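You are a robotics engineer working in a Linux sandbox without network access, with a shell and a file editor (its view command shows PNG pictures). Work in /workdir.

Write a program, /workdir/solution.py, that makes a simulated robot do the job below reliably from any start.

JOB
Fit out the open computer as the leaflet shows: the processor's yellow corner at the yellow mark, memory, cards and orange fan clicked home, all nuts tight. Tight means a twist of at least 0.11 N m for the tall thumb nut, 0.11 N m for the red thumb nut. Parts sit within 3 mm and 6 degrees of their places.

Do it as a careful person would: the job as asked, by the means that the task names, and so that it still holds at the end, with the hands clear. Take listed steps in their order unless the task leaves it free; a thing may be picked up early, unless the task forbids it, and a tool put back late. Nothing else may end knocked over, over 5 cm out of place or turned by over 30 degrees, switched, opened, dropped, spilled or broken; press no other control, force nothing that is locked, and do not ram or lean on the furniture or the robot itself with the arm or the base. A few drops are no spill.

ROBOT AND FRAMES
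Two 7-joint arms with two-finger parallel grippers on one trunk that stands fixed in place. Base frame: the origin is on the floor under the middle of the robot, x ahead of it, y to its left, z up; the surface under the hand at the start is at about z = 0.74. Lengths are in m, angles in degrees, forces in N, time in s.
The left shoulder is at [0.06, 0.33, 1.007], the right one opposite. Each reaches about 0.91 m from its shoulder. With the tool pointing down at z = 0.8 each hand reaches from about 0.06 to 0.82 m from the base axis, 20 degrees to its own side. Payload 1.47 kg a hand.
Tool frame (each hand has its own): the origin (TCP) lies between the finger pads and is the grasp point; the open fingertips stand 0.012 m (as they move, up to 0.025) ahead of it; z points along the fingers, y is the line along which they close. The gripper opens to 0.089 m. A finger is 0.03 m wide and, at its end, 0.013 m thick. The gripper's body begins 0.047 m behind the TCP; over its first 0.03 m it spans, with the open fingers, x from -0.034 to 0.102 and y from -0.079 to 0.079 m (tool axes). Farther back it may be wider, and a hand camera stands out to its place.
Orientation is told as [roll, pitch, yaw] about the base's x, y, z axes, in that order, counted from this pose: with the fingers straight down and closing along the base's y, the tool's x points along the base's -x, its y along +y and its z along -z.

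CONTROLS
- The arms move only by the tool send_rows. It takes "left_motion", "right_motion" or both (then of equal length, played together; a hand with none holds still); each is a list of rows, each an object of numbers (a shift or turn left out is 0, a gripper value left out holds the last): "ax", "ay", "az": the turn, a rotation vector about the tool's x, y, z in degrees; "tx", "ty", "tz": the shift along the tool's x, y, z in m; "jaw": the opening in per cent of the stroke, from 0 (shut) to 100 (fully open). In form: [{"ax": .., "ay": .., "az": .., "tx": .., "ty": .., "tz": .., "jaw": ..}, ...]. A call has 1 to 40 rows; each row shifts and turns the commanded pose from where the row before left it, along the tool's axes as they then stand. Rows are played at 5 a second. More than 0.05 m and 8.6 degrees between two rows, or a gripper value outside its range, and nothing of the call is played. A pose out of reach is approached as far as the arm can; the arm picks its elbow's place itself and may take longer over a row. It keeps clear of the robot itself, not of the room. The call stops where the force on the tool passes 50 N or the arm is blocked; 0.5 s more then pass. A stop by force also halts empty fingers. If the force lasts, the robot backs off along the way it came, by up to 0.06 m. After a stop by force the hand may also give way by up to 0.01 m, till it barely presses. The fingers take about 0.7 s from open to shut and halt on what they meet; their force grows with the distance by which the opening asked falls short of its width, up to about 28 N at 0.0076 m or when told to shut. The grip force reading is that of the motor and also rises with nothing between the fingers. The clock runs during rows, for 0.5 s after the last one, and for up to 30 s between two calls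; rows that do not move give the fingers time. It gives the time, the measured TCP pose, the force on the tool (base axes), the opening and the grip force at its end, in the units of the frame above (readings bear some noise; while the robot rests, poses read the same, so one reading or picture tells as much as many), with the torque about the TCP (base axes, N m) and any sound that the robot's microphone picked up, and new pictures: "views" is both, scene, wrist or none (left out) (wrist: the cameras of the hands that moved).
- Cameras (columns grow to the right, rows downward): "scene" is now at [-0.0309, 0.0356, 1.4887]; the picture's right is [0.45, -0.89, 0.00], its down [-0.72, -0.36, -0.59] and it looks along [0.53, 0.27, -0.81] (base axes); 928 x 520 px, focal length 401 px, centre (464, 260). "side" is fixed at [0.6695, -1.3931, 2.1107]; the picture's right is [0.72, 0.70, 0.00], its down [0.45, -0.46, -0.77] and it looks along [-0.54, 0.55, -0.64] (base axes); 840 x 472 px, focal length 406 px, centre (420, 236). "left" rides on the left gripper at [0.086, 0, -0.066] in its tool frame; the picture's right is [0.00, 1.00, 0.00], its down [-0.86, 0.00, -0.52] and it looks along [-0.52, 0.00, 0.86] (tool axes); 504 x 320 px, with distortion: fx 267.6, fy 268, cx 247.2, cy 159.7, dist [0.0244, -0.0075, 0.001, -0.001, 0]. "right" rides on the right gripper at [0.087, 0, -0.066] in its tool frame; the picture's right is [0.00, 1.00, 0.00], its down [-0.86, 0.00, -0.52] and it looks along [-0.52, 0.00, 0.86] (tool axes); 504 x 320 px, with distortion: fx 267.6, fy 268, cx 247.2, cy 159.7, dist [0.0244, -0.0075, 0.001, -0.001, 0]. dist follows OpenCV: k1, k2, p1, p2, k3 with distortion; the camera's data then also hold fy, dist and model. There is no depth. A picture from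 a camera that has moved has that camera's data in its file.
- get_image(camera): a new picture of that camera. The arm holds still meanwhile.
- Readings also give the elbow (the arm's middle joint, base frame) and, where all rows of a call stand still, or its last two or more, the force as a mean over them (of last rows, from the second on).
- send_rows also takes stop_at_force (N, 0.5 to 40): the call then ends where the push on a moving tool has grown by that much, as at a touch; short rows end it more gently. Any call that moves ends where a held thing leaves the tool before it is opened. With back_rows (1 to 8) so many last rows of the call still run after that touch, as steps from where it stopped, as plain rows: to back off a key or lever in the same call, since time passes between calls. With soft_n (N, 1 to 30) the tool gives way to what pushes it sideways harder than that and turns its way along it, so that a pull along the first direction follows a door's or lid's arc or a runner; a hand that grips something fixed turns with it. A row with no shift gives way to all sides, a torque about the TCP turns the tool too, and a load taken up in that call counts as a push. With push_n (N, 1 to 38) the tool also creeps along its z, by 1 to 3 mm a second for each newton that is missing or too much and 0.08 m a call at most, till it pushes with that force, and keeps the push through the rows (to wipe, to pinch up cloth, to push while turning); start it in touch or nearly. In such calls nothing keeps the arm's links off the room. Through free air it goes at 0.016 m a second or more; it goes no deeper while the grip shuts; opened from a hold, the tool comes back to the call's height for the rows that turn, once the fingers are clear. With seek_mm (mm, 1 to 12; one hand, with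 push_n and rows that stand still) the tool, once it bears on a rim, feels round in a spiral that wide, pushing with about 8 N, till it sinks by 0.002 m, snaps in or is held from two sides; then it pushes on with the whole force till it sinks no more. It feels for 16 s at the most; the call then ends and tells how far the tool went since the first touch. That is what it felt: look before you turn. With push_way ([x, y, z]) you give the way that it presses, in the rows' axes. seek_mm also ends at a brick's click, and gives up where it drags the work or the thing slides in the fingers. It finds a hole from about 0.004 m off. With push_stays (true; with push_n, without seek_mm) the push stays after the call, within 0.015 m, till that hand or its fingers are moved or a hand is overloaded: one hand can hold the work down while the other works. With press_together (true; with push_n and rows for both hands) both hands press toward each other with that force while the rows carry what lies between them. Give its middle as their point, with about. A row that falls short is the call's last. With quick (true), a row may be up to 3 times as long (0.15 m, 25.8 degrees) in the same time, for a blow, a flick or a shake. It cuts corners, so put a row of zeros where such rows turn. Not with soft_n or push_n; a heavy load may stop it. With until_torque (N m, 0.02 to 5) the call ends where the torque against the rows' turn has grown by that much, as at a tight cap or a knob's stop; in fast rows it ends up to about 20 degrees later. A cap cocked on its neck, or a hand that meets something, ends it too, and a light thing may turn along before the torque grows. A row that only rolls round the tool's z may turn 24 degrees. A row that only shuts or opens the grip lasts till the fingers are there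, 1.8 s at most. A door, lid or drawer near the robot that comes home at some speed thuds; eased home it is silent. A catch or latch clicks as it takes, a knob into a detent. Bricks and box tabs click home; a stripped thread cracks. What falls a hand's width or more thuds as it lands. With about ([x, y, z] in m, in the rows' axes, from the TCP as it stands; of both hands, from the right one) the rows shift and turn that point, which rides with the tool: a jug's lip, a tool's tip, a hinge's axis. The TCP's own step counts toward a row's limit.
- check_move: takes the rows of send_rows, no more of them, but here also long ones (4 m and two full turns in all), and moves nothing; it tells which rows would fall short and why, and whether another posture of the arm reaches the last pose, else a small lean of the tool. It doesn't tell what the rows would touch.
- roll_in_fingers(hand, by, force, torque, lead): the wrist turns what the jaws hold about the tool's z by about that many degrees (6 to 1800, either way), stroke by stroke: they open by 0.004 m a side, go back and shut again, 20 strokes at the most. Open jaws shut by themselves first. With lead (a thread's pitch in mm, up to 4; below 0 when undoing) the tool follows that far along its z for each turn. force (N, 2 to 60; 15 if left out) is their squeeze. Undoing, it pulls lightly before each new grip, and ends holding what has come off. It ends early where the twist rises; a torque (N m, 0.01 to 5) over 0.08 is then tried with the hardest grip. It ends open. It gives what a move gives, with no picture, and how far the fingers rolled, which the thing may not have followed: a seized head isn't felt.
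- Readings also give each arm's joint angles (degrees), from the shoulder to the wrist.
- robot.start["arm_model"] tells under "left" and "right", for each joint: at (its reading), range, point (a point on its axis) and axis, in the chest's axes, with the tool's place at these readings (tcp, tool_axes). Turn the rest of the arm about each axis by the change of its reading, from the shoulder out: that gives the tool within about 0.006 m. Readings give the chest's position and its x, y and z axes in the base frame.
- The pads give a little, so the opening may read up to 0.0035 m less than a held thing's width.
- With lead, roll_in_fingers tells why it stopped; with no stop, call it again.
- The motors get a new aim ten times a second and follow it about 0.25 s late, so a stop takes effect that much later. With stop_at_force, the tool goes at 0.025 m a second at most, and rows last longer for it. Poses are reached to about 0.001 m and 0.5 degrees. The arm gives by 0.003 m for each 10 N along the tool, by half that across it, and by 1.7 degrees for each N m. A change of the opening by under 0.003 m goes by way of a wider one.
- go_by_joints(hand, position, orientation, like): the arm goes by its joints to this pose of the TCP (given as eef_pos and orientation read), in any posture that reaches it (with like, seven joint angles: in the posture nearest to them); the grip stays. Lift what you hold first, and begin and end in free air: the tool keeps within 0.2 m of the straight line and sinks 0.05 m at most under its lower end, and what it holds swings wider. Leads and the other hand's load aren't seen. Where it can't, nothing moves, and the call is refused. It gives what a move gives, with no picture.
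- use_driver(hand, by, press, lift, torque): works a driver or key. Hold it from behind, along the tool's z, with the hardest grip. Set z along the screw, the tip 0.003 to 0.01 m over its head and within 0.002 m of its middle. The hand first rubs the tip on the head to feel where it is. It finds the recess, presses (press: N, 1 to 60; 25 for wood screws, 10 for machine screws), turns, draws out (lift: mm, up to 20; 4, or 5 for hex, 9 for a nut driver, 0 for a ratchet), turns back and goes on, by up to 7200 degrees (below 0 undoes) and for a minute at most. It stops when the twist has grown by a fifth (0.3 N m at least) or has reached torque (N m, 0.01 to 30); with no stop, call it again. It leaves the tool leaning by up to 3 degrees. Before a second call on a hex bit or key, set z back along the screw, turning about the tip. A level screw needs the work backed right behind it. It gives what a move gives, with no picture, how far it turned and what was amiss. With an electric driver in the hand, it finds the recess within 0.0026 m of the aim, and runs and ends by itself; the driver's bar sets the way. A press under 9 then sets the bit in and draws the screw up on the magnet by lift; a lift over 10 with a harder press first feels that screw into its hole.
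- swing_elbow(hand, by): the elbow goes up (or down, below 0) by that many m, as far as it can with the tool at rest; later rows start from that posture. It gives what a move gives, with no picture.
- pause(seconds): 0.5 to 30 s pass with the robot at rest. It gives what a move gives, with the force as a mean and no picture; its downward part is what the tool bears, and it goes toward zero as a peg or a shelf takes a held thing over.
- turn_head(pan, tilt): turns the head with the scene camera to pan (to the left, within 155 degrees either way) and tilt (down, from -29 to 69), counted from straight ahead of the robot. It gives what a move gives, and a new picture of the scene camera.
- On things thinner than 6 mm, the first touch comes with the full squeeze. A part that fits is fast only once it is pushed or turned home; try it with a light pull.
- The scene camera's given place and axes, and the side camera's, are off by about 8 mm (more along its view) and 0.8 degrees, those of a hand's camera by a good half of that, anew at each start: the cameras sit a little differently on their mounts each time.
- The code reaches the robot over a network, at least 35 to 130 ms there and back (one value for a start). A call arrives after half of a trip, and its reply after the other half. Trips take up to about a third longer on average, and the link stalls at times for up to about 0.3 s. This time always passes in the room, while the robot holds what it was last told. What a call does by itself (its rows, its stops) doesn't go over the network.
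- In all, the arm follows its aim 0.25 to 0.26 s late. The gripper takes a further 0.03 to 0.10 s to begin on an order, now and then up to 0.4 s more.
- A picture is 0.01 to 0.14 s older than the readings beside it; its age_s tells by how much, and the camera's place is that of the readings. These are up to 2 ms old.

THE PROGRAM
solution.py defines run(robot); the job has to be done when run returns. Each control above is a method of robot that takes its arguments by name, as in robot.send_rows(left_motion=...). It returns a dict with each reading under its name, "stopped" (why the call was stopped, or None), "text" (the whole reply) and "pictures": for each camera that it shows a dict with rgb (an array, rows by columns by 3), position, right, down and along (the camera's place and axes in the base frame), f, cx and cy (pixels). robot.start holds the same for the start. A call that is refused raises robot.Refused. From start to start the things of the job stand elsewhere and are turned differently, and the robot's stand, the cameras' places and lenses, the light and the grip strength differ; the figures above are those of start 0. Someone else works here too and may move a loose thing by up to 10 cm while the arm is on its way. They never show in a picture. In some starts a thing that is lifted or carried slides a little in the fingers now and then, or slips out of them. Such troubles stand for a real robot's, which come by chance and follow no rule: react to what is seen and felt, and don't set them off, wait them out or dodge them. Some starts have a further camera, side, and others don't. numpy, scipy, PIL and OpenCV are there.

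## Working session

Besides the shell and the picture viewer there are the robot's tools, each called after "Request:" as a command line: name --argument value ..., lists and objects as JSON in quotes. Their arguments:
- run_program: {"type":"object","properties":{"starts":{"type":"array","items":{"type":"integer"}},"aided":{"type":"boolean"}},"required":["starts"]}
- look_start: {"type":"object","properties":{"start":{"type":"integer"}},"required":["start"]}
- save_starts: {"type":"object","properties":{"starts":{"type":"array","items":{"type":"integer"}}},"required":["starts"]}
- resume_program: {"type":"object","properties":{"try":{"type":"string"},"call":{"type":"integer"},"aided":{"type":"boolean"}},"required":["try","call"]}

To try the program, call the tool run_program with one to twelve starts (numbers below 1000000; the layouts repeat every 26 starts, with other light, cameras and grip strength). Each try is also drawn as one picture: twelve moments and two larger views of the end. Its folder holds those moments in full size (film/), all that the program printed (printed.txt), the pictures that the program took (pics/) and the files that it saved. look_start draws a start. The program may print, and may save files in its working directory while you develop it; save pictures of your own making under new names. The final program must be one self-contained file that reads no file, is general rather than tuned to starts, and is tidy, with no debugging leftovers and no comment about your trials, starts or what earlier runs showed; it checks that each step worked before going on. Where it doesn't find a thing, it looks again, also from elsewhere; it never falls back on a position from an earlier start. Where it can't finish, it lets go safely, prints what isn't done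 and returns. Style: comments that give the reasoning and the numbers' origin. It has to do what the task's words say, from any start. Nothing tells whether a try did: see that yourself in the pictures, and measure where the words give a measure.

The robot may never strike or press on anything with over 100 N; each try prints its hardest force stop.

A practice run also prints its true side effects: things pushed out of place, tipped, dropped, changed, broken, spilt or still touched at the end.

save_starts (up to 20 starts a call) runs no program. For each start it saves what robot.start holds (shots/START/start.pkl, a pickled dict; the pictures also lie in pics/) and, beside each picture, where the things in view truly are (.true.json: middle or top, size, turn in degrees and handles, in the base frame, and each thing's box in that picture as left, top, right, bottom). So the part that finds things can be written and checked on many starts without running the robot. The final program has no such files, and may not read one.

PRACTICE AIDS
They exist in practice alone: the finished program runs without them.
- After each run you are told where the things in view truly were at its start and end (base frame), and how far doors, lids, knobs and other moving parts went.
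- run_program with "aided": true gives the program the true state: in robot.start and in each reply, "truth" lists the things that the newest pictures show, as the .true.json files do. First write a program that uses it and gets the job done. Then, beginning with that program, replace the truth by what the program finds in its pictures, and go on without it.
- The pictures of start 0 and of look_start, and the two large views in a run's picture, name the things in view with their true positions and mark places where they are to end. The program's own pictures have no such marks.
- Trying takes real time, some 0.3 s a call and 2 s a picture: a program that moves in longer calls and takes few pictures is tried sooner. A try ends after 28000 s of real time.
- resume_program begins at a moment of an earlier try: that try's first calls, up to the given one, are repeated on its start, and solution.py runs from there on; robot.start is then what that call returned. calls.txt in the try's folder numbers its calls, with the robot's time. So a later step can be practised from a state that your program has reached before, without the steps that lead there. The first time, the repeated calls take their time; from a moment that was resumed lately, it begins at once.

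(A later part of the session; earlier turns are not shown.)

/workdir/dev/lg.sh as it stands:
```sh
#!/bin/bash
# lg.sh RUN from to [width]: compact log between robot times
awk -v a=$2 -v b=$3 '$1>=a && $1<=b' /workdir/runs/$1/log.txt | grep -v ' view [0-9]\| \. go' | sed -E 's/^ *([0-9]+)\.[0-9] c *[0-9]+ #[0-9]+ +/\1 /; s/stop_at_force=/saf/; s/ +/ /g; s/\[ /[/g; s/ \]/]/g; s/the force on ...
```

```bash
cd /workdir && dev/lg.sh 019_start295 1470 9999 150 | grep -v '^[0-9]* \. \(se\|ro\).*dt[0-9.]* *$' | grep -v 'grip \[' | head -150
```

```text
1473 INSPECT memory stick
1482 inspected memory stick True err [-0.2 0.2 0.2] yaw -3/-3 tilt 0/0
1482 MEMO:L0
1488 locate memory stick [174] met [0.81] moved [-0.6 -0.3 -0.] [0. -0. -0.1] err [-0.7 -0.1 0.2] yaw -3/-3 tilt 0/0
1490 locate memory stick [174, 175] met [0.89] moved [0.7 -0.6 0.] [-0. -0. -0.2] err [-0. -0.6 0.2] yaw -3/-3 tilt 0/0
1497 PRINT memory stick: the fingers did not shut on the memory stick as they should
1497 RECOVER
1501 INSPECT memory stick
1510 inspected memory stick True err [-0.2 -0.6 0.6] yaw -3/-3 tilt 0/0
1510 MEMO:L0
1515 locate memory stick [179] met [0.89] moved [0. 0.3 -0.] [-0. -0. 0.1] err [-0.1 -0.3 0.6] yaw -3/-3 tilt 0/0
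1517 locate memory stick [179, 180] met [0.9] moved [-0.3 -0.1 -0.] [-0. -0. -0.] err [-0.5 -0.4 0.6] yaw -3/-3 tilt 0/0
1524 PRINT memory stick: the fingers did not shut on the memory stick as they should
1524 RECOVER
1528 INSPECT memory stick
1535 inspected memory stick True err [0.6 -0.5 0.] yaw -3/-3 tilt 0/0
1535 MEMO:L0
1538 locate memory stick [184] met [0.94] moved [-0.5 -1.5 -0.] [0. -0.1 0.] err [0. -2. 0.] yaw -3/-3 tilt 0/0
1541 locate memory stick [184, 185] met [0.94] moved [0.5 1.4 -0.] [-0. -0.1 0.] err [0.5 -0.5 0.] yaw -3/-3 tilt 0/0
1549 PRINT memory stick: the fingers did not shut on the memory stick as they should
1549 RECOVER
1553 MEMO:L0
1559 locate memory stick [186] met [0.9] moved [-0.2 2.1 0.] [-0. -0. -0.] err [-0. 1.2 -0.3] yaw 177/-3 tilt 0/0
1562 locate memory stick [186, 187] met [0.82] moved [-0.2 -1.4 -0.] [-0. -0. -0.1] err [-0.2 -0.3 -0.3] yaw 177/-3 tilt 0/0
1569 PRINT memory stick: the fingers did not shut on the memory stick as they should
1569 RECOVER
1574 INSPECT memory stick
1582 inspected memory stick True err [0.5 -0.4 1.6] yaw 178/-3 tilt 2/0
1582 MEMO:L2
1589 locate memory stick [191] met [0.81] moved [-0.1 -1.5 -0.] [-0. 0. -0.6] err [0.4 -1.9 1.6] yaw 177/-3 tilt 2/0
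1592 locate memory stick [191, 192] met [0.86] moved [-0.4 -0.1 -0.] [-0. 0. -0.1] err [-0. -2. 1.6] yaw 177/-3 tilt 2/0
1603 locate memory stick held [193] met [0.53, 0.54, 0.5, 0.61, 0.58, 0.5, 0.62] moved [-0.4 0.3 -2.9] [0.2 0.6 0.2] err [-0.4 -1.6 4.] yaw 177/-3 til
1603 I1
1607 locate memory stick held [194] met [0.34, 0.36, 0.32, 0.39, 0.41, 0.42, 0.34] moved [-0. -0. 0.6] [-0.1 -0.6 -0.8] err [1.8 0.5 1.8] yaw -83/97 t
1607 locate case [194] met [0.61] moved [-0.3 0.8 0.] [0. 0. 0.] err [0.9 0.2 0.] yaw -83/-84 tilt 0/0
1612 locate memory stick held [195] met [0.5, 0.56, 0.54, 0.5, 0.5, 0.45, 0.58] moved [-0.2 0.1 -0.6] [0.3 0.7 0.7] err [2.1 -0.1 2.9] yaw -84/96 tilt
1612 locate case [194, 195] met [0.61] moved [0.3 -0.3 0.] [0. 0. -0.1] err [1.3 -0. 0.] yaw -83/-84 tilt 0/0
1615 . se l 10 [0.1 -0.1 11.5] saf4 -> [471. 286. 802.6] [0.3 -0.5 -173.2] F [-0.3 -0.2 0.5] w6.4 dt2.3 STOP stopped in row 8 (left hand): touch
1618 . se l 8 [0. 0. 0.] soft_n=2 push_n=15 -> [470.5 284.9 803.8] [0.4 -1. -173.3] F [-4.5 -0.4 16.1] w6.4 dt2.2 heard: snap
1624 locate case [196, 197] met [0.57] moved [-0.3 -0.3 0.] [0. 0. 0.] err [0.9 -0.4 0.] yaw -83/-84 tilt 0/0
1624 locate memory stick [196, 197] met [0.61] moved [0.6 0.2 -0.5] [0.3 -0.7 0.1] err [0.9 -0.6 -0.5] yaw -83/97 tilt 1/0
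1624 is_home True [-0.2 0.6 -0.5] 0.738922907918882
1624 is_home True [-0.2 0.6 -0.5] 0.738922907918882
1624 PRINT memory stick: in place
1624 ===== memory stick
1624 INSPECT memory stick
1633 inspected memory stick True err [-0.3 -0.6 -0.3] yaw -3/-3 tilt 0/0
1633 MEMO:L0
1638 locate memory stick [201] met [0.88] moved [0.6 -0.9 -0.] [0. -0. -0.] err [0.3 -1.5 -0.4] yaw -3/-3 tilt 0/0
1641 locate memory stick [201, 202] met [0.92] moved [-0.2 0.4 -0.] [0. -0. -0.1] err [0.1 -1.2 -0.4] yaw -3/-3 tilt 0/0
1652 locate memory stick held [203] met [0.79] moved [-1.5 0.2 -1.2] [0.3 0.9 0.3] err [-1.1 -2.7 1.] yaw -3/-3 tilt 1/0
1652 I1
1654 locate memory stick held [204] met [0.54, 0.48, 0.27, 0.38, 0.53, 0.37, 0.56] moved [0.1 0.1 -0.7] [0.2 -1.3 -0.] err [-2.7 0.3 1.7] yaw -83/-83 
1654 locate case [204] met [0.63] moved [0.7 0.3 0.] [0. 0. -0.1] err [1.6 -0.1 0.] yaw -84/-84 tilt 0/0
1659 locate memory stick held [205] met [0.76] moved [-0.1 -0. 0.4] [0. 0.1 0.1] err [-3.6 -1. 1.5] yaw -83/-83 tilt 0/0 BAD
1659 locate case [204, 205] met [0.64] moved [-0.3 0. 0.] [0. -0. -0.] err [1.3 -0. 0.] yaw -84/-84 tilt 0/0
1663 . se l 10 [-0.1 -0.1 11.5] saf4 -> [524.2 266.9 795.6] [0.7 0.6 -173.1] F [-1. 0.1 0.2] w6.5 dt2.4 STOP stopped in row 9 (left hand): touch
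1682 . se l 3 [0. 0. 0.] seek_mm=4 push_n=15 -> [523. 266. 792.7] [0.2 0.9 -172.] F [6.4 6.1 5.9] w6.8 dt16.8 the left tool went since the first touch
1682 PRINT memory stick: the memory stick did not go in
1682 RECOVER
1687 I1
1688 locate memory stick held [206] met [0.47, 0.45, 0.38, 0.39, 0.48, 0.44, 0.23] moved [-0.1 0. -0.8] [0.1 1. -0.1] err [-3.3 -1.2 1.5] yaw -83/-83 
1688 locate case [206] met [0.64] moved [0.5 -1.2 0.] [0. 0. 0.] err [1.8 -1.2 0.] yaw -83/-84 tilt 0/0
1693 locate memory stick held [207] met [0.76] moved [0.1 0. -0.] [-0.2 0.4 0.1] err [-3. -0.8 2.6] yaw -84/-83 tilt 1/1 BAD
1693 locate case [206, 207] met [0.61] moved [-0.5 0.2 0.] [0. -0. -0.] err [1.3 -1. 0.] yaw -83/-84 tilt 0/0
1697 . se l 10 [0.2 -0.1 11.5] saf4 -> [522.7 265.6 794.7] [0.6 -1.2 -173.2] F [0.7 0.2 0.4] w6.4 dt2.0 STOP stopped in row 7 (left hand): touch
1706 . se l 3 [0. 0. 0.] seek_mm=4 push_n=15 -> [525.7 268.1 791.2] [1.1 -0.6 -172.9] F [0.8 -1.2 0.2] w6.4 dt7.2 STOP the left tool went since the fi
1706 PRINT memory stick: the memory stick did not go in
1706 RECOVER
1711 I1
1712 locate memory stick held [208] met [0.53, 0.62, 0.26, 0.41, 0.5, 0.48, 0.31] moved [-0. 0.1 -0.8] [-0. 1.6 -0.2] err [-3.6 -0.9 1.3] yaw -83/-83 
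1712 locate case [208] met [0.63] moved [0.2 0. -0.] [0. 0. 0.1] err [1.5 -1. 0.] yaw -83/-84 tilt 0/0
1717 locate memory stick held [209] met [0.84] moved [0. 0. 0.] [-0.2 -0.1 0.1] err [-1.2 -0.1 2.1] yaw -84/-83 tilt 0/1
1717 locate case [208, 209] met [0.6] moved [-0. 0.3 0.] [0. 0. -0.] err [1.4 -0.7 0.] yaw -83/-84 tilt 0/0
1721 . se l 10 [0.5 -0. 11.5] saf4 -> [524.7 266.7 793.4] [0.3 -2.5 -173.2] F [-0.9 0.5 0.] w6.4 dt2.3 STOP stopped in row 8 (left hand): touch
1730 . se l 3 [0. 0. 0.] seek_mm=4 push_n=15 -> [522.6 265.8 790.5] [0.8 -2. -173.1] F [0.2 -0.6 0.2] w6.4 dt7.1 STOP the left tool went since the fir
1730 PRINT memory stick: the memory stick did not go in
1730 RECOVER
1735 I3
1736 locate memory stick held [210] met [0.5, 0.52, 0.39, 0.48, 0.53, 0.58, 0.31] moved [0. 0. -0.7] [0.3 1.3 -0.2] err [-3.4 0.3 2.] yaw -83/-83 tilt
1736 locate case [210] met [0.61] moved [-0.9 -0. 0.] [0. 0. -0.] err [0.5 -0.7 0.] yaw -84/-84 tilt 0/0
1741 locate memory stick held [211] met [0.84] moved [-0. 0. 0.6] [-0.3 -0. 0.3] err [-3.3 -0.2 1.9] yaw -84/-83 tilt 1/1 BAD
1741 locate case [210, 211] met [0.6] moved [0.6 -0.1 0.] [0. 0. 0.] err [1.2 -0.8 0.] yaw -83/-84 tilt 0/0
1744 . se l 10 [0.8 -0. 11.5] saf4 -> [524.5 265.3 793.6] [0.3 -4. -173.4] F [-0.3 0.9 -0.1] w6.4 dt2.2 STOP stopped in row 8 (left hand): touch
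1753 . se l 3 [0. 0. 0.] seek_mm=4 push_n=15 -> [522.2 266.3 789.3] [-0.1 -4.6 -173.4] F [1.1 -1.1 -0.8] w6.4 dt6.6 STOP the left tool went since the 
1760 locate case [212, 213] met [0.61] moved [-0.1 -0. 0.] [0. 0. -0.] err [1.1 -0.8 0.] yaw -84/-84 tilt 0/0
1760 locate memory stick [212, 213] met [0.61] moved [-0.1 0.1 -0.6] [-0.8 -1.2 0.1] err [0.1 -1.1 -0.6] yaw -83/-83 tilt 1/0
1760 is_home True [-0.1 -0.1 -0.6] 1.4428788587793275
1760 is_home True [-0.1 -0.1 -0.6] 1.4428788587793275
1760 PRINT memory stick: in place
1760 ===== network card
1760 INSPECT network card
1771 inspected network card True err [-0.4 -1. 1.9] yaw -92/-93 tilt 0/0
1771 NETW:L0
1778 locate network card [217] met [0.6] moved [0.8 0.9 -0.] [-0. -0.1 -0.4] err [0.4 -0.1 1.9] yaw -93/-93 tilt 0/0
1780 locate network card [217, 218] met [0.68] moved [0.7 -0.4 -0.] [-0. -0.1 0.] err [1.1 -0.5 1.9] yaw -93/-93 tilt 0/0
1790 locate network card held [219] met [0.75] moved [-1.3 0. -1.6] [-0.2 -0.4 -0.2] err [1.3 -1.4 3.1] yaw -92/-92 tilt 0/0 BAD
1790 I0
1792 locate network card held [220] met [0.69] moved [-0. 0.1 0.1] [0.1 0.2 -0.2] at [381. 397.1 896.3] yaw -84 tilt 1
1792 locate case [220] met [0.74] moved [0.6 0.1 0.] [0. 0. 0.1] err [1.7 -0.7 0.] yaw -83/-84 tilt 0/0
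1797 locate network card held [221] met [0.5, 0.44, 0.39, 0.28, 0.24, 0.23, 0.41] moved [0.6 0.1 -0.5] [0.2 0. 0.2] at [380.1 396.5 804.2] yaw -84 til
1797 locate case [220, 221] met [0.67] moved [0.1 -0.2 0.] [0. 0. 0.] err [1.8 -0.9 0.] yaw -83/-84 tilt 0/0
1800 . se l 10 [-0. -0. 11.5] saf4 -> [385.5 394. 817.2] [0. 0.1 -83.4] F [-1.1 1. 1.1] w8.1 dt1.7 STOP stopped in row 6 (left hand): touch
1802 . se l 8 [0. 0. 0.] soft_n=2 push_n=15 -> [382.4 394.4 813.6] [0.1 0. -83.5] F [-4.7 -0.3 17.8] w8.1 dt2.2 heard: snap
1808 locate case [222, 223] met [0.67] moved [-0.4 -0.7 0.] [0. 0. -0.] err [1.4 -1.6 0.] yaw -83/-84 tilt 0/0
1808 locate network card [222, 223] met [0.75] moved [0.4 0.5 -0.4] [-0.3 -0.5 0.4] at [381. 396.3 785.7] yaw -83 tilt 1
1808 is_home True [-0.5 0.5 -0.4] 0.672957194584976
1808 is_home True [-0.5 0.5 -0.4] 0.672957194584976
1808 PRINT network card: in place
1808 ===== graphics card
1808 GRAP:L0
1813 locate graphics card [224] met [0.53] moved [1.3 -1.3 -0.] [-0. -0.1 -0.2] err [-0.1 -0.7 0.4] yaw -93/-93 tilt 0/0
1815 locate graphics card [224, 225] met [0.75] moved [0.5 0.2 0.] [-0. -0.2 -0.2] err [0.4 -0.4 0.4] yaw -93/-93 tilt 0/0
1826 locate graphics card held [226] met [0.72] moved [-0.8 0.2 -2.7] [-0. 0.3 0.8] err [1.3 -2.6 3.5] yaw -94/-93 tilt 0/0 BAD
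1826 I0
1828 locate graphics card held [227] met [0.73] moved [-0.1 0.1 -0.] [-0.1 -0.1 -0.3] err [2.3 -3.4 2.5] yaw -83/-83 tilt 0/0 BAD
1828 locate case [227] met [0.71] moved [-0.1 0.4 0.] [0. 0. -0.1] err [1.4 -1.2 0.] yaw -84/-84 tilt 0/0
1833 locate graphics card held [228] met [0.77] moved [-0.6 0.1 0.8] [0.1 -0.5 0.1] err [2. -2.7 2.8] yaw -83/-83 tilt 1/0 BAD
1833 locate case [227, 228] met [0.66] moved [-0.2 0. 0.] [-0. 0. -0.] err [1.2 -1.2 0.] yaw -84/-84 tilt 0/0
1835 . se l 1 [0.5 -0.3 5.2] saf4 -> [429.4 362.3 820.5] [-0.2 -0.1 -83.3] F [0.1 -2. -1.2] w15.1 dt1.8 STOP stopped in row 1 (left hand): touch
1835 PRINT graphics card: the graphics card met something above its place
1835 RECOVER
1839 I0
1840 locate graphics card held [229] met [0.73] moved [0.3 0.1 -0.2] [0. 0.3 -0.3] err [2. -3.7 2.5] yaw -84/-83 tilt 0/1 BAD
1840 locate case [229] met [0.71] moved [0.1 0.9 0.] [0. 0. -0.] err [1.3 -0.2 0.] yaw -84/-84 tilt 0/0
1845 locate graphics card held [230] met [0.7] moved [-0.3 0. 0.3] [-0. -0.3 0.1] err [1. -3.7 1.7] yaw -84/-83 tilt 0/0 BAD
1845 locate case [229, 230] met [0.67] moved [-0.4 0.3 0.] [-0. 0. -0.] err [0.9 0.1 0.] yaw -84/-84 tilt 0/0
1848 . se l 10 [-0.1 0. 11.5] saf4 -> [425.6 363.1 813.5] [-0.1 0. -83.4] F [0.7 -3.4 0.4] w15.1 dt1.9 STOP stopped in row 6 (left hand): touch
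1850 . se l 8 [0. 0. 0.] soft_n=2 push_n=15 -> [426.8 360.6 808.8] [-0.1 0. -83.2] F [0.4 -1.7 11.2] w15.1 dt2.2 heard: snap
1857 locate case [231, 232] met [0.57] moved [0.8 0.9 0.] [0. 0. 0.1] err [1.7 1. 0.] yaw -84/-84 tilt 0/0
1857 locate graphics card [231, 232] met [0.83] moved [0.1 -0.7 1.7] [0.4 -0.2 0.3] err [1. 0.8 1.8] yaw -83/-83 tilt 0/0
1857 is_home True [0.7 0. 1.7] 0.5061656414470365
1857 is_home True [0.7 0. 1.7] 0.5061656414470365
1857 PRINT graphics card: in place
1857 ===== case fan
1857 CASE:L0
1864 locate case fan [233] met [0.77] moved [1.6 -0.3 0.] [0.1 0. -0.4] err [0.9 -2.1 -0.4] yaw -87/-87 tilt 0/0
1867 locate case fan [233, 234] met [0.81] moved [-0.8 0.6 0.] [0.2 0. 0.1] err [0.1 -1.5 -0.4] yaw -87/-87 tilt 0/0
1878 locate case fan held [235] met [0.67] moved [-2.2 0.4 -0.2] [-0.3 -0.5 -0.1] err [-0. -3.2 -1.5] yaw -87/-87 tilt 0/0 BAD
1878 I1
1881 locate case fan held [236] met [0.56] moved [-1.2 0.1 1.4] [0.3 3.4 -0.2] err [1.3 -4.7 -2.2] yaw -84/-84 tilt 3/1 BAD
1881 locate case [236] met [0.67] moved [0.1 0. 0.] [-0. 0. 0.1] err [1.8 1. 0.] yaw -83/-84 tilt 0/0
1886 locate case fan held [237] met [0.55, 0.52, 0.16, 0.52, 0.59, 0.55, 0.54] moved [-0.1 0.1 -0.2] [-0.3 -0.7 0.1] err [1.8 -6.1 -1.5] yaw -83/-83 t
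1886 locate case [236, 237] met [0.61] moved [-0.4 -0.3 0.] [-0. 0. -0.] err [1.4 0.7 0.] yaw -83/-84 tilt 0/0
1889 . se l 16 [1.1 0.2 27.5] saf4 -> [508.5 168.5 826.5] [-0.3 -2.2 -83.8] F [-0.5 -0.3 0.9] w59.8 dt1.7 STOP stopped in row 6 (left hand): touch
1898 . se l 3 [0. 0. 0.] seek_mm=4 push_n=6 -> [508.4 165.6 805.7] [0. -3.8 -83.8] F [-0.6 -0.1 -0.4] w59.8 dt6.9 STOP the left tool went since the fi
1904 locate case [238, 239] met [0.57] moved [-0.3 -0.7 0.] [0. 0. 0.] err [1.1 -0. 0.] yaw -83/-84 tilt 0/0
1904 locate case fan [238, 239] met [0.6] moved [-0.1 -0.6 -1.7] [2.3 0.5 1.1] err [0.5 -1. -1.7] yaw -82/-84 tilt 2/0
1904 is_home True [0.6 -0.1 -1.7] 2.5645662387626738
1904 is_home True [0.6 -0.1 -1.7] 2.5645662387626738
```

```bash
cd /workdir && dev/lg.sh 019_start295 1904 9999 170 | grep -v '^[0-9]* \. \(se\|ro\).*dt[0-9.]* *$' | grep -v 'grip \[\|locate case \[' | head -90; sed -n '8,24p' runs/019_start295/log.txt | cut -c1-200
```

```text
1904 locate case fan [238, 239] met [0.6] moved [-0.1 -0.6 -1.7] [2.3 0.5 1.1] err [0.5 -1. -1.7] yaw -82/-84 tilt 2/0
1904 is_home True [0.6 -0.1 -1.7] 2.5645662387626738
1904 is_home True [0.6 -0.1 -1.7] 2.5645662387626738
1904 PRINT case fan: in place
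1904 ===== case fan
1904 INSPECT case fan
1915 inspected case fan True err [0.2 0.1 -0.5] yaw -97/-98 tilt 0/0
1915 CASE:L0
1922 locate case fan [243] met [0.77] moved [1.1 -0.3 0.] [0.1 -0. -1.4] err [1.3 -0.2 -0.5] yaw -98/-98 tilt 0/0
1924 locate case fan [243, 244] met [0.79] moved [-0.4 0.3 0.] [0.2 -0. -0.] err [0.9 0.1 -0.4] yaw -98/-98 tilt 0/0
1935 locate case fan held [245] met [0.4, 0.06, 0.08, 0.06, 0.52, 0.46, 0.13] moved [-3.2 0.1 -0.9] [-0.1 -1.6 0.1] err [-0.2 2.4 0.1] yaw -98/-98 tilt 2/0
1935 I2
1937 locate case fan held [246] met [0.65] moved [0.1 0.3 0.3] [-0.6 0.6 -0.1] err [-0.9 3.8 0.] yaw -83/-83 tilt 1/2 BAD
1941 locate case fan held [247] met [0.68] moved [0.2 0. 0.7] [0.1 1.3 -0.2] err [-0.7 4.1 -1.1] yaw -83/-83 tilt 1/1 BAD
1944 . se l 16 [0.2 0.3 27.5] saf4 -> [433.9 155.9 827.] [-0.6 -0.3 96.7] F [1.1 1.2 1.3] w60.0 dt1.7 STOP stopped in row 5 (left hand): touch
1950 . se l 3 [0. 0. 0.] seek_mm=4 push_n=6 -> [433.4 155.7 804.5] [-0.1 -0.5 97.] F [-0.2 -0.2 1.] w60.0 dt3.7 STOP the left tool went since the first touch: [-0.0005, 0
1956 locate case fan [248, 249] met [0.91] moved [0.6 -1. -1.9] [-1.7 -0.4 0.2] err [0.1 -0.4 -1.9] yaw -83/-83 tilt 2/0
1956 is_home True [1.1 0.5 -1.9] 1.786491426355582
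1956 is_home True [1.1 0.5 -1.9] 1.786491426355582
1956 PRINT case fan: in place
1956 ===== disk drive
1956 DISK:L0
1961 locate disk drive [250] met [0.85] moved [0.3 -1. -0.] [0. -0.1 -0.1] err [-0.5 -0.6 0.5] yaw 87/-93 tilt 0/0
1963 locate disk drive [250, 251] met [0.89] moved [-0.1 0.3 -0.] [-0. -0.1 0.1] err [-0.6 -0.3 0.5] yaw 87/-93 tilt 0/0
1974 locate disk drive held [252] met [0.73] moved [-1.1 0. -1.2] [0.2 0.3 0.3] err [2. 1.5 2.] yaw 87/-93 tilt 0/0
1974 I0
1979 locate disk drive held [253] met [0.47, 0.5, 0.36, 0.35, 0.52, 0.37, 0.24] moved [0.4 -0. -0.3] [0.8 0.2 -0.3] err [-1.2 -0.7 0.7] yaw -83/97 tilt 1/0
1983 locate disk drive held [254] met [0.64] moved [-0.1 0.1 0.1] [-0.9 -0. 0.4] err [0.9 -1.6 2.3] yaw -84/96 tilt 1/1
1989 . se l 17 [0.3 -0.1 32.5] saf4 -> [590.9 204.1 810.3] [0.3 -0.6 -83.3] F [0.9 -0.5 0.5] w9.6 dt4.1 STOP stopped in row 17 (left hand): touch
1997 locate disk drive [255, 256] met [0.87] moved [0.9 -0. -0.7] [-0.4 -1.2 0.5] err [0.5 -0.4 -0.7] yaw -83/97 tilt 1/0
1997 is_home True [0.1 0.9 -0.7] 1.332812937828124
1997 is_home True [0.1 0.9 -0.7] 1.332812937828124
1997 PRINT disk drive: in place
1997 ===== disk drive
1997 DISK:L0
2001 locate disk drive [257] met [0.78] moved [-0.1 -0.8 -0.] [0. 0. -0.5] err [0.1 -0.4 0.2] yaw -94/-93 tilt 0/0
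2002 locate disk drive [257, 258] met [0.84] moved [-0.5 -0.1 -0.] [0. 0. -0.1] err [-0.3 -0.5 0.2] yaw -94/-93 tilt 0/0
2013 locate disk drive held [259] met [0.88] moved [-2.6 0.1 0.4] [-0.3 -0.1 0.7] err [-0.7 -1.7 0.7] yaw -94/-94 tilt 0/0
2013 I0
2015 locate disk drive held [260] met [0.72] moved [0.4 -0. -0.1] [0. 0.2 -0.1] err [0.7 -0.8 1.8] yaw -83/-83 tilt 0/0
2019 locate disk drive held [261] met [0.82] moved [-0.5 0. 0.4] [-0.1 -0.2 0.] err [0.7 -2.7 1.4] yaw -83/-83 tilt 0/0
2022 . se l 17 [-0.1 0.2 32.5] saf4 -> [568.2 200.6 852.7] [-0.4 0. -82.6] F [-0.4 -1.7 -1.5] w9.6 dt1.8 STOP stopped in row 6 (left hand): touch
2043 . se l 3 [0. 0. 0.] seek_mm=4 push_n=6 -> [566.1 199.7 827.6] [1.2 0.1 -82.9] F [7. -4.5 3.5] w9.6 dt18.8 the left tool went since the first touch: [-0.0024, 0.0, 0.
2046 . se l 10 [-0. 0. -45.] saf8 -> [561. 204.7 834.8] [0.2 0.4 -81.8] F [1.7 1.2 -0.2] w15.8 dt1.5 STOP stopped in row 5 (left hand): touch
2046 PRINT disk drive: the fingers caught on something as they left the disk drive
2046 RECOVER
2049 INSPECT disk drive
2059 identify [262, 263, 264] [567.5 197.3 783.4]
2059 search disk drive like 0.16 met 0.53 gap -0 err [-0.5 0.1 0.1] yaw -83/-84 tilt 0/0
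2059 search disk drive like 0.14 met 0.55 gap -0 err [-0.4 -0.6 0.] yaw -83/-84 tilt 0/0
2059 search disk drive like 0.14 met 0.54 gap -0 err [-0.4 -0.6 0.] yaw -83/-84 tilt 0/0
2078 identify [265, 266, 267, 268] [567.5 197.3 760.]
2078 search disk drive like 0.17 met 0.64 gap -4 err [2.3 -0.6 0.1] yaw -83/-84 tilt 3/0
2078 search disk drive like 0.17 met 0.63 gap -4 err [2.3 -0.6 0.1] yaw -83/-84 tilt 3/0
2078 search disk drive like 0.37 met 0.60 gap -3 err [1.8 -0.7 0.3] yaw 97/-84 tilt 3/0
2078 inspected disk drive False err [1.8 -0.7 0.3] yaw 97/-84 tilt 3/0
2078 INSPECT disk drive
2093 identify [269, 270, 271] [569.8 198.3 782.3]
2093 search disk drive like 0.18 met 0.53 gap -3 err [1.7 0. 1.3] yaw 97/-84 tilt 3/0
2093 search disk drive like 0.18 met 0.53 gap -3 err [1.7 0. 1.3] yaw 97/-84 tilt 3/0
2093 search disk drive like 0.18 met 0.53 gap -3 err [1.7 0. 1.3] yaw 97/-84 tilt 3/0
2113 identify [272, 273, 274, 275] [569.8 198.3 760.]
2113 search disk drive like 0.28 met 0.59 gap -1 err [1. -0.9 -0.1] yaw -83/-84 tilt 2/0
2113 search disk drive like 0.28 met 0.61 gap -1 err [1.1 -0.9 -0.1] yaw -83/-84 tilt 2/0
2113 search disk drive like 0.28 met 0.60 gap -1 err [1. -0.9 -0.1] yaw -84/-84 tilt 2/0
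2173 identify [276, 277, 278, 279, 280, 281, 282, 283, 284, 285, 286, 287, 288, 289, 290, 291, 292, 293] None
2173 search disk drive like 0.33 met 0.69 gap -2 err [0.8 1.1 1.7] yaw 97/-84 tilt 2/0
2173 inspected disk drive False err [0.8 1.1 1.7] yaw 97/-84 tilt 2/0
2173 INSPECT disk drive
2188 identify [294, 295, 296] [568.8 200.1 783.7]
2188 search disk drive like 0.22 met 0.66 gap -1 err [0.6 0.5 0.3] yaw -84/-84 tilt 2/0
2188 search disk drive like 0.21 met 0.67 gap -1 err [0.6 0.5 0.3] yaw -84/-84 tilt 2/0
2188 search disk drive like 0.21 met 0.66 gap -1 err [0.6 0.5 0.3] yaw 96/-84 tilt 2/0
2205 identify [297, 298, 299, 300] [568.8 200.1 760.]
2205 search disk drive like 0.13 met 0.61 gap 1 err [-0.1 -0.6 1.8] yaw 97/-84 tilt 0/0
2205 search disk drive like 0.17 met 0.54 gap 0 err [0.1 -0.4 1.5] yaw -83/-84 tilt 0/0
2205 search disk drive like 0.13 met 0.62 gap 1 err [-0.1 -0.5 1.8] yaw -83/-84 tilt 0/0
2262 identify [301, 302, 303, 304, 305, 306, 307, 308, 309, 310, 311, 312, 313, 314, 315, 316, 317, 318] None
2262 search disk drive like 0.38 met 0.38 gap -12 err [71.3 -68. -23.6] yaw 90/-93 tilt 55/0 BAD
2262 search disk drive like 0.62 met 0.56 gap -9 err [75.2 -70.9 -40.2] yaw 90/-93 tilt 82/0 BAD
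2262 inspected disk drive False err [75.2 -70.9 -40.2] yaw 90/-93 tilt 82/0 BAD
2262 DISK:L0
2273 locate disk drive [319] met [0.77] moved [-0.6 -0.1 -0.] [0. 0. -0.7] err [-0.3 1. 0.2] yaw -94/-93 tilt 0/0
2275 locate disk drive [319, 320] met [0.89] moved [-0.1 0.1 -0.] [0. 0. -0.2] err [-0.4 1. 0.2] yaw -94/-93 tilt 0/0
2286 locate disk drive held [321] met [0.71] moved [-3.6 0. -1.1] [0.1 -0.2 0.7] err [-0.9 -2.5 -0.1] yaw -95/-94 tilt 0/0
2286 I0
2288 locate disk drive held [322] met [0.61] moved [-0.1 0.1 0.2] [-0.2 -0.1 0.2] err [1.1 -2.8 0.4] yaw -84/-83 tilt 0/0
2291 . se l 8 [0.7 0.1 79.8] saf4 -> [567.5 202.5 897.7] [0. 0. -82.9] F [0.5 0.2 -0.3] w9.7 dt3.0 STOP stopped in row 6 (left hand): touch
2291 PRINT disk drive: the disk drive met something above its place
2291 RECOVER
  23.3 c   3 #8      . go l     -> [455.   30.7 931.4] [ 20.1  10.1 152.1] F [ 0.5 -0.2  0. ] w88.7 dt2.5  
  23.3 c   3 #9      view 3 left
  26.2 c   4 #10     . go l     -> [597.2 -89.2 930.8] [-20.    9.7 148.4] F [-0.7 -0.7 -0.5] w88.7 dt2.9  
  26.2 c   4 #11     view 4 left
  27.8 c   4 #12     . go l     -> [ 671.4  -12.9 1072.1] [   0.3   19.9 -161.9] F [-0.5 -0.7 -0.4] w88.7 dt1.6  
  27.8 c   4 #13     REFUSED go_by_joints it found no way there; nothing moved
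  29.5 c   4 #14     . go l     -> [ 645.8    8.5 1130.5] [   0.5   19.8 -160.5] F [-0.4 -0.6  0.5] w88.7 dt1.7  
  30.6 c   4 #15     . go l     -> [ 687.    35.2 1138.1] [  11.7   17.2 -138.1] F [-0.2  0.  -1. ] w88.7 dt1.1  
  32.5 c   4 #16     . go l     -> [ 723.9   71.7 1149.2] [  20.6    9.7 -117.6] F [ 0.1 -0.4  0.9] w88.7 dt1.9  
  32.5 c   4 #17     REFUSED go_by_joints it found no way there; nothing moved
  32.5 c   4 #18     REFUSED go_by_joints it found no way there; nothing moved
  33.7 c   4 #19     . go l     -> [ 653.9  102.5 1247.4] [  20.9    8.8 -116.1] F [-0.4  0.5 -0.4] w88.7 dt1.2  
  33.7 c   4 #20     REFUSED go_by_joints it found no way there; nothing moved
  35.1 c   4 #21     . go l     -> [ 542.6  152.4 1350.9] [  21.3    6.8 -114.9] F [-0.7 -0.1  0. ] w88.7 dt1.4  
  36.3 c   4 #22     . go l     -> [ 614.9  121.4 1289.4] [  20.8    8.4 -115.7] F [-0.1  0.6 -0.2] w88.7 dt1.2  
  38.0 c   4 #23     . go l     -> [ 675.1   94.8 1223.8] [  20.9    9.1 -116.6] F [-0.1 -0.2  0.1] w88.7 dt1.7  
  38.0 c   4 #24     REFUSED go_by_joints it found no way there; nothing moved
```

```bash
cd /workdir && cat > dev/brief.sh <<'E'
#!/bin/bash
# brief.sh RUN t0 t1 [width]: only decisions, mishaps, stops that matter
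/workdir/dev/lg.sh $1 $2 $3 400 | grep -v 'grip \[\|locate case \[\|RECOVER\| identify \| INSPECT' | grep -v '^[0-9]* \. \(se\|ro\).*dt[0-9.]* *$' | sed -E 's/ moved \[[^]]*\] \[[^]]*\]//; s/STOP stopped in row ([0-9]+) \((left|right) hand\)/row\1/; s/the (left|right) tool went since the first touch/went/' | uniq -f1 | cut -c1-${4:-160}
E
chmod +x dev/brief.sh; dev/brief.sh 019_start297 165 1790 170 | grep -v ' search \| locate ' | awk '{k=$0; sub(/^[0-9]+ /,"",k); sub(/err.*/,"",k); c[k]++; if (c[k]<=3) print}' | head -90
```

```text
188 inspected processor False err [0.3 -2.1 0.3] yaw -155/-155 tilt 0/0
207 inspected processor True err [0.1 -1.1 0.2] yaw -155/-155 tilt 0/0
207 PROC:L30
220 . se l 20 [-0.3 0.6 49.8] saf4 -> [736.7 -46.5 767.1] [0.1 30.3 115.] F [-0.1 0.6 0.7] w54.2 dt4.9 row20: touch
228 V33
254 PROC:L0
269 PRINT processor: the fingers did not shut on the processor as they should
284 inspected processor True err [0.8 0.1 0.2] yaw -1/0 tilt 0/0
284 PROC:L0
305 I2
317 . se l 10 [-0. 0. 11.5] saf4 -> [484. 405.4 782.4] [0.1 0. 88.3] F [1. 0. -0.1] w33.1 dt2.9 row10: touch
326 is_home True [0. 0.2 -0.7] 1.0855448481529661
326 PRINT processor: in place
326 ===== heat sink
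326 HEAT:L0
347 I0
359 . se l 12 [-0.1 -0. 16.] saf4 -> [482.8 409. 797.9] [0.1 0.4 178.] F [0.9 0.3 0.8] w53.9 dt3.2 row12: touch
368 is_home True [0.3 0. -0.5] 0.30908111383736325
368 PRINT heat sink: in place
368 ===== tall thumb nut
376 inspected tall thumb nut True err [-0.1 -0.1 0.5] yaw -103/-135 tilt 0/0
376 TALL:L0
399 I1
413 . se l 11 [0.6 0.3 13.5] saf4 -> [481.2 363.7 830.1] [-0.8 -2.6 -56.2] F [3.1 -0.9 -0.6] w18.0 dt2.5 row10: touch
429 is_home True [0.8 -0.3 4.3] 0.4346599151529299
429 is_home True [0.8 -0.3 4.3] 0.43465991515460695
429 S
497 . ro l by=900 torque=0.16 -> [482.9 360.5 826.4] [0.5 0. -177.] F [0.8 -0.1 0.7] w28.2 dt57.6 fingers rolled: 900.0 | strokes: 7
556 . ro l by=900 torque=0.16 -> [482. 359.3 824.5] [0.4 -0.5 -177.4] F [0.4 0.7 -1.1] w28.2 dt57.9 fingers rolled: 900.0 | strokes: 7
560 PRINT tall thumb nut: in place
560 ===== tall thumb nut
569 inspected tall thumb nut True err [0.5 -1.4 0.5] yaw 168/23 tilt 0/0
569 TALL:L15
588 . se l 13 [32.4 -0. -120.3] saf16 -> [769.5 115.5 871.8] [-0.1 14.9 167.9] F [0.6 -0.4 0.1] w0.2 dt3.9 row9: the held thing left the tool; the commanded pose is now t
588 PRINT tall thumb nut: the tall thumb nut slipped out of the fingers
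602 inspected tall thumb nut False err [-1.1 -0.6 -0.6] yaw 81/154 tilt 84/83
621 inspected tall thumb nut True err [-2.8 0.1 0.7] yaw -92/154 tilt 90/83
621 PRINT tall thumb nut: there is no way to grip the tall thumb nut
631 PRINT tall thumb nut: there is no way to grip the tall thumb nut
638 TALL:L34
651 . se l 18 [0.9 -0. 44.8] saf4 -> [757.3 129.3 773.7] [-30.6 -16. 94.1] F [-0.1 -0.7 1.] w22.8 dt4.6 row18: touch
653 . se l 1 [0. 0. 0.] [0.0] -> [756.5 130.2 771.6] [-30.6 -16. 94.1] F [-0.5 0.3 0.] w0.0 dt1.4 row1: the held thing left the tool; the commanded pose is now the measur
654 PRINT tall thumb nut: the fingers did not shut on the tall thumb nut as they should
673 PRINT tall thumb nut: there is no way to grip the tall thumb nut
760 PRINT FAIL the tall thumb nut could not be put in
760 S
829 . ro l by=900 torque=0.16 -> [481.9 361. 824.7] [0.7 0. -176.4] F [-0.2 -0.2 -0.3] w28.2 dt57.8 fingers rolled: 900.0 | strokes: 7
886 . ro l by=900 torque=0.16 -> [482.6 361.7 824.3] [0.2 -0.1 94.5] F [0.3 0.4 0.2] w27.4 dt56.7 STOP fingers rolled: 828.0 | strokes: 7 | the twist at the wrist rose to
890 PRINT tall thumb nut: in place
890 ===== orange fan
890 ORAN:L0
909 I1
922 . se l 11 [0.3 0.2 12.5] saf4 -> [484.9 409.6 822.] [-0.8 -1.4 -92.4] F [-0.7 -0.7 0.5] w59.9 dt2.2 row8: touch
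941 . se l 3 [0. 0. 0.] seek_mm=4 push_n=15 -> [484.9 407.6 819.9] [-0.3 0.3 -93.] F [0.8 -1.3 7.6] w59.9 dt16.7 went: [-0.0008, -0.0024, 0.0002]
941 PRINT orange fan: the orange fan did not go in
945 I1
953 . se l 11 [0.8 0.2 12.5] saf4 -> [483.8 409.3 822.7] [-1. -3.5 -92.4] F [0.1 -0.2 1.8] w59.9 dt1.9 row6: touch
972 . se l 3 [0. 0. 0.] seek_mm=4 push_n=15 -> [484.2 409.9 821.9] [0.2 -2.5 -92.3] F [4.9 2.7 5.2] w59.9 dt16.8 went: [-0.0024, 0.0004, 0.0004]
972 PRINT orange fan: the orange fan did not go in
975 I4
982 . se l 1 [1. 0.5 6.] saf4 -> [484.5 407.8 826.4] [-0.7 -4.1 -92.5] F [-1.3 -0.3 0.7] w59.9 dt1.9 row1: touch
982 PRINT orange fan: the orange fan met something above its place
985 I4
992 . se l 11 [1. 0.1 12.5] saf4 -> [483.8 410.2 825.6] [-0.6 -4.5 -92.] F [0.3 1.2 1.3] w59.9 dt1.3 row3: touch
1011 . se l 3 [0. 0. 0.] seek_mm=4 push_n=15 -> [486.3 410.2 824.3] [-3.1 -3.7 -87.8] F [1. 3.5 6.3] w59.9 dt16.9 went: [0.0013, 0.0013, -0.001]
1011 PRINT orange fan: the orange fan did not go in
1015 I5
1022 . se l 11 [1. 0.1 12.5] saf4 -> [482. 408.5 826.1] [0.1 -4.6 -92.2] F [-0.5 -0.2 1.3] w59.9 dt1.3 row3: touch
1041 . se l 3 [0. 0. 0.] seek_mm=4 push_n=15 -> [481.7 406. 824.3] [0.3 -3.2 -91.] F [-1.7 -4. 9.1] w59.9 dt16.8 went: [-0.0028, -0.002, 0.0]
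1044 I5
1051 . se l 11 [1.2 0. 12.4] saf4 -> [482.4 409.6 826.2] [0. -5.3 -92.3] F [0.2 -0.2 0.9] w59.9 dt1.2 row3: touch
1070 . se l 3 [0. 0. 0.] seek_mm=4 push_n=15 -> [486.1 402.5 824.2] [0.5 -3.8 -88.5] F [0.3 0.1 7.7] w59.9 dt16.8 went: [0.0022, -0.007, -0.0002]
1073 I5
1080 . se l 11 [1.4 0.1 12.4] saf4 -> [484. 410. 825.4] [0. -6.1 -92.] F [0.5 0.2 1.8] w59.9 dt1.4 row4: touch
1099 . se l 3 [0. 0. 0.] seek_mm=4 push_n=15 -> [477.3 411. 823.6] [-0.6 -5.7 -93.4] F [1.3 9.6 6.3] w59.9 dt16.8 went: [-0.0089, 0.0024, -0.0005]
1102 I6
1109 . se l 11 [1.5 0.1 12.4] saf4 -> [483.9 408.6 825.8] [-0.1 -6.7 -92.4] F [0. 0.2 1.] w59.9 dt1.4 row4: touch
1128 . se l 3 [0. 0. 0.] seek_mm=4 push_n=15 -> [488. 413.9 822.1] [-1.9 -6.7 -91.2] F [0. 4.3 7.4] w59.9 dt16.8 went: [0.0023, 0.005, -0.0016]
1132 I7
1143 . se l 11 [0.5 0. 12.5] saf4 -> [485.4 407. 823.6] [-0.1 -2.7 88.5] F [-0.3 -0.3 1.] w59.9 dt2.7 row10: touch
1162 . se l 3 [0. 0. 0.] seek_mm=4 push_n=15 -> [484.4 408.8 821.7] [2.3 -4.1 86.8] F [-1.1 -2.4 9.7] w59.9 dt16.8 went: [-0.0026, 0.0026, -0.0001]
1165 I2
1173 . se l 11 [0.4 0.1 12.5] saf4 -> [484.9 407. 823.] [-0.3 -1.7 87.7] F [0.4 0.3 0.9] w59.9 dt2.7 row10: touch
1192 . se l 3 [0. 0. 0.] seek_mm=4 push_n=15 -> [485.6 403.3 821.2] [1.5 -3.7 91.9] F [1.3 3.3 7.4] w59.9 dt16.8 went: [-0.0003, -0.0033, 0.0006]
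1196 I2
1204 . se l 11 [0.3 0.2 12.5] saf4 -> [485.4 407.8 824.] [-0.5 -1.1 87.8] F [1.5 0.1 1.8] w59.9 dt2.6 row10: touch
1223 . se l 3 [0. 0. 0.] seek_mm=4 push_n=15 -> [487.1 407.9 821.3] [1.3 -2.7 88.] F [-1.5 -1.8 10.7] w59.9 dt16.8 went: [-0.0004, 0.0013, 0.0002]
1234 . se l 11 [0.1 0.2 12.5] saf4 -> [484.2 406.4 824.7] [-0.7 -0.2 87.4] F [-0.3 -0.5 0.4] w59.9 dt2.5 row9: touch
1253 . se l 3 [0. 0. 0.] seek_mm=4 push_n=15 -> [489.5 404.1 821.2] [0.9 -2.1 85.7] F [1.9 2.9 8.1] w59.9 dt16.8 went: [0.0014, -0.004, -0.0002]
1267 . se l 11 [0.5 0. 12.5] saf4 -> [482. 409.2 823.8] [-0.5 -2.4 -91.9] F [0.3 -0.3 1.1] w59.9 dt1.9 row7: touch
```

```bash
cd /workdir && grep -v ' view [0-9]' runs/019_start297/log.txt | awk '$1>=569 && $1<=675' | cut -c1-230 | head -70; grep -n ' view ' runs/019_start297/log.txt | awk '$2>=600 && $2<=675' | awk '{print $2,$(NF-1)}' | tr '\n' ';'
```

```text
 569.8 c 121 #241      . go l     -> [738.8 115.6 905.7] [  0.  -14.9   0.1] F [-0.1  0.1  1. ] w28.2 dt4.4  
 569.8 c 122 #242    inspected tall thumb nut True err [ 0.5 -1.4  0.5] yaw 168/23 tilt 0/0
 569.8 c 122 #242    TALL:L15
 569.8 c 122 #242    grip [ 0.   1.   0.  -0.3  0.  -1.   3.2  0.  37.7] 17.4
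 572.0 c 122 #243      . se l 1 [0. 0. 0.] [33.4]  -> [738.7 115.2 905.9] [  0.  -14.9   0.1] F [ 0.1 -0.1  1. ] w32.6 dt2.2  left joints allow a turn about the tool's z of: [20.0, -360.0]
 576.0 c 122 #244      . go l     -> [745.  119.8 891.5] [ -0.1  14.9 167.9] F [-0.9  1.  -0.8] w32.6 dt4.0  
 576.0 c 122 #245      locate tall thumb nut  [92] met [0.78] moved [0.5 0.5 0. ] [-0. -0. -0.] err [ 1.  -0.9  0.6] yaw 168/23 tilt 0/0
 578.8 c 122 #246      . se l 5 [ 0.3 -0.6 48.8]  stop_at_force=4 -> [759.6 117.3 846.2] [ -0.1  15.  167.9] F [-0.8  0.2  0. ] w32.6 dt2.8  left joints allow a turn about the tool's z of: [200.0, -190.0]
 578.8 c 122 #247      locate tall thumb nut  [92, 93] met [0.9] moved [-0.3  0.3  0. ] [ 0. -0.  0.] err [ 0.7 -0.5  0.6] yaw 168/23 tilt 0/0
 583.1 c 122 #248      . se l 18 [-0.4 -0.2 44.9]  stop_at_force=4 -> [768.9 115.4 801.5] [ -0.1  14.9 167.9] F [ 0.3 -0.2  0.5] w32.6 dt4.3  left joints allow a turn about the tool's z of: [200.0, -190.0]
 584.5 c 122 #249      . se l 1 [0. 0. 0.] [0.0]  -> [769.  115.5 801.9] [ -0.1  14.9 167.9] F [0.3 0.1 0.8] w18.3 dt1.4  left joints allow a turn about the tool's z of: [200.0, -190.0]
 588.4 c 122 #250      . se l 13 [  32.4   -0.  -120.3]  stop_at_force=16 -> [769.5 115.5 871.8] [ -0.1  14.9 167.9] F [ 0.6 -0.4  0.1] w0.2 dt3.9 STOP left joints allow a turn about the tool's z of: [200.0, -190.0] | stopped in r
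 588.4 c 122 #250    PRINT tall thumb nut: the tall thumb nut slipped out of the fingers
 588.4 c 122 #250    RECOVER
 589.8 c 122 #251      . se l 3 [  0.    0.  -20.4]  stop_at_force=16 -> [764.7 115.4 893. ] [ -0.1  14.9 167.9] F [0.5 1.2 0.2] w0.2 dt1.4  left joints allow a turn about the tool's z of: [200.0, -190.0]
 589.8 c 122 #251    INSPECT tall thumb nut
 592.1 c 122 #252      . go l     -> [727.8 114.2 953.5] [ -0.2  29.9 179.8] F [0.8 0.1 0.4] w0.2 dt2.3  
 595.8 c 123 #254      . go l     -> [702.8 142.1 959.1] [ 20.1   9.8 -88.2] F [1.  0.6 0. ] w0.2 dt3.7  
 597.7 c 123 #256      . go l     -> [667.2 154.5 958.6] [  0.1 -15.2 -29.8] F [ 0.1  0.2 -0.3] w0.2 dt1.9  
 602.6 c 123 #258      . go l     -> [703.3  49.6 958.7] [-20.3   9.6 118. ] F [ 0.  -0.2  0.2] w0.2 dt4.9  
 602.6 c 124 #259      identify [94, 95, 96, 97] [773.2 114.8 760. ]
 602.6 c 126 #259        search tall thumb nut like 1.77 met 0.63 gap -1 err [-1.1 -0.6 -0.6] yaw 133/154 tilt 84/83
 602.6 c 126 #259    inspected tall thumb nut False err [-1.1 -0.6 -0.6] yaw 81/154 tilt 84/83
 602.6 c 135 #259    INSPECT tall thumb nut
 615.2 c 135 #260      . go l     -> [706.5 127.  935.8] [-20.2   9.7 118. ] F [ 0.   0.6 -0.1] w0.2 dt12.6  
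 617.4 c 135 #262      . go l     -> [740.4 146.5 944.7] [  -0.1   15.  -179.9] F [ 0.5 -0.5 -1.1] w0.2 dt2.2  
 621.2 c 135 #264      . go l     -> [714.8 185.  935.8] [  0.  -15.2 -30.1] F [-0.1  0.1  0.1] w0.2 dt3.8  
 621.2 c 137 #265    inspected tall thumb nut True err [-2.8  0.1  0.7] yaw -92/154 tilt 90/83
 621.2 c 137 #265    PRINT tall thumb nut: there is no way to grip the tall thumb nut
 621.2 c 137 #265    RECOVER
 621.2 c 137 #265    INSPECT tall thumb nut
 623.7 c 137 #266      . go l     -> [744.7 166.1 891.9] [ -0.2 -15.1 -30.3] F [-1.2  0.3  0.4] w0.2 dt2.5  
 626.5 c 137 #268      . go l     -> [702.2 106.9 931.1] [   0.    29.8 -150.2] F [-0.4 -0.1 -0.4] w0.2 dt2.8  
 631.6 c 138 #270      . go l     -> [743.2 132.7 891.1] [  0.2 -15.2  30.2] F [ 0.6 -0.3  0.8] w0.2 dt5.1  
 631.6 c 138 #271    inspected tall thumb nut True err [-1.1 -0.5 -0.7] yaw 80/154 tilt 84/83
 631.6 c 138 #271    PRINT tall thumb nut: there is no way to grip the tall thumb nut
 631.6 c 138 #271    RECOVER
 631.6 c 138 #271    INSPECT tall thumb nut
 633.8 c 139 #272      . go l     -> [714.  116.  935.4] [  0.1 -15.1  30.1] F [ 0.3 -0.3  0. ] w0.2 dt2.2  
 635.8 c 139 #274      . go l     -> [733.  220.6 930.3] [  0.   30.  120.1] F [ 0.  -0.5 -0.3] w0.2 dt2.0  
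 638.6 c 139 #276      . go l     -> [725.2  97.7 935.5] [-20.   10.  148.5] F [ 0.3 -0.2  0.4] w0.2 dt2.8  
 638.6 c 140 #277    inspected tall thumb nut True err [ 0.8 -1.2  1.1] yaw 78/154 tilt 80/83
 638.6 c 140 #277    TALL:L34
 638.6 c 140 #277    grip [-0.5  0.9  0.  -0.8 -0.4 -0.5 19.8 11.5 20.2] 17.4
 640.6 c 140 #278      . se l 1 [0. 0. 0.] [23.4]  -> [726.7  95.8 933.8] [-20.   10.  148.4] F [ 0.2 -0.6 -0.7] w22.8 dt2.0  left joints allow a turn about the tool's z of: [190.0, -200.0]
 642.1 c 140 #279      . go l     -> [686.7  94.5 897.3] [-30.6 -15.9  92.7] F [0.4 0.1 0.9] w22.8 dt1.5  
 642.1 c 140 #280      locate tall thumb nut  [107] met [0.83] moved [-2.7 -2.2 -0. ] [ 0.  -0.   0.7] err [-1.9 -3.4  1.1] yaw 78/154 tilt 80/83 BAD
 647.1 c 140 #281      . se l 11 [  2.8   1.7 104.9]  stop_at_force=4 -> [736.6 118.  810.8] [-30.7 -16.   93.2] F [-0.2 -0.2  0.1] w22.8 dt5.0  left joints allow a turn about the tool's z of: [150.0, -260.0]
 647.1 c 140 #282      locate tall thumb nut  [107, 108] met [0.79] moved [-0.2 -0.6 -0. ] [ 0.1 -0.   0.6] err [-2.2 -4.   1.1] yaw 79/154 tilt 80/83 BAD
 651.7 c 140 #283      . se l 18 [ 0.9 -0.  44.8]  stop_at_force=4 -> [757.3 129.3 773.7] [-30.6 -16.   94.1] F [-0.1 -0.7  1. ] w22.8 dt4.6 STOP left joints allow a turn about the tool's z of: [150.0, -260.0] | stopped in row 18 
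 653.1 c 140 #284      . se l 1 [0. 0. 0.] [0.0]  -> [756.5 130.2 771.6] [-30.6 -16.   94.1] F [-0.5  0.3  0. ] w0.0 dt1.4 STOP left joints allow a turn about the tool's z of: [150.0, -260.0] | stopped in row 1 (left hand): the he
 654.2 c 140 #285      . se l 1 [0. 0. 0.] [22.8]  -> [756.9 129.1 775. ] [-30.7 -16.   94.2] F [ 0.8 -0.5  3.2] w22.7 dt1.1  left joints allow a turn about the tool's z of: [150.0, -260.0]
 654.2 c 140 #285    PRINT tall thumb nut: the fingers did not shut on the tall thumb nut as they should
 654.2 c 140 #285    RECOVER
 660.9 c 140 #286      . se l 16 [  -0.     0.  -152.2]  stop_at_force=16 -> [682.   88.3 897.1] [-30.6 -16.1  94.1] F [0.  0.6 0.3] w22.7 dt6.7  left joints allow a turn about the tool's z of: [150.0, -260.0]
 660.9 c 140 #286    INSPECT tall thumb nut
 663.7 c 141 #287      . go l     -> [743.1 128.9 892.3] [  0.  -14.9  29.9] F [ 0.6 -0.6 -0.4] w22.7 dt2.8  
 666.4 c 141 #289      . go l     -> [731.2 215.9 931.3] [  0.   29.7 120.2] F [0.8 0.3 0. ] w22.7 dt2.7  
 670.1 c 141 #291      . go l     -> [721.3 183.9 967.3] [  21.6   -3.3 -137.5] F [-0.2  0.8 -0.2] w22.7 dt3.7  
 673.9 c 141 #292      . go l     -> [745.6 162.9 891.2] [  0.2 -14.9 -30.2] F [ 0.1 -0.9  0.6] w22.7 dt3.8  
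 673.9 c 142 #293      identify [109, 110, 111] [773.8 145.  749.1]
 673.9 c 143 #293        search tall thumb nut like 2.27 met 0.79 gap -2 err [-0.7 -0.1 -0.6] yaw 137/139 tilt 84/83
 673.9 c 143 #293    inspected tall thumb nut True err [-0.7 -0.1 -0.6] yaw 66/139 tilt 84/83
 673.9 c 143 #293    PRINT tall thumb nut: there is no way to grip the tall thumb nut
 673.9 c 143 #293    RECOVER
 673.9 c 143 #293    INSPECT tall thumb nut
602.6 97;615.2 98;617.4 99;621.2 100;623.7 101;626.5 102;631.6 103;633.8 104;635.8 105;638.6 106;642.1 107;647.1 108;663.7 109;666.4 110;673.9 111;
```

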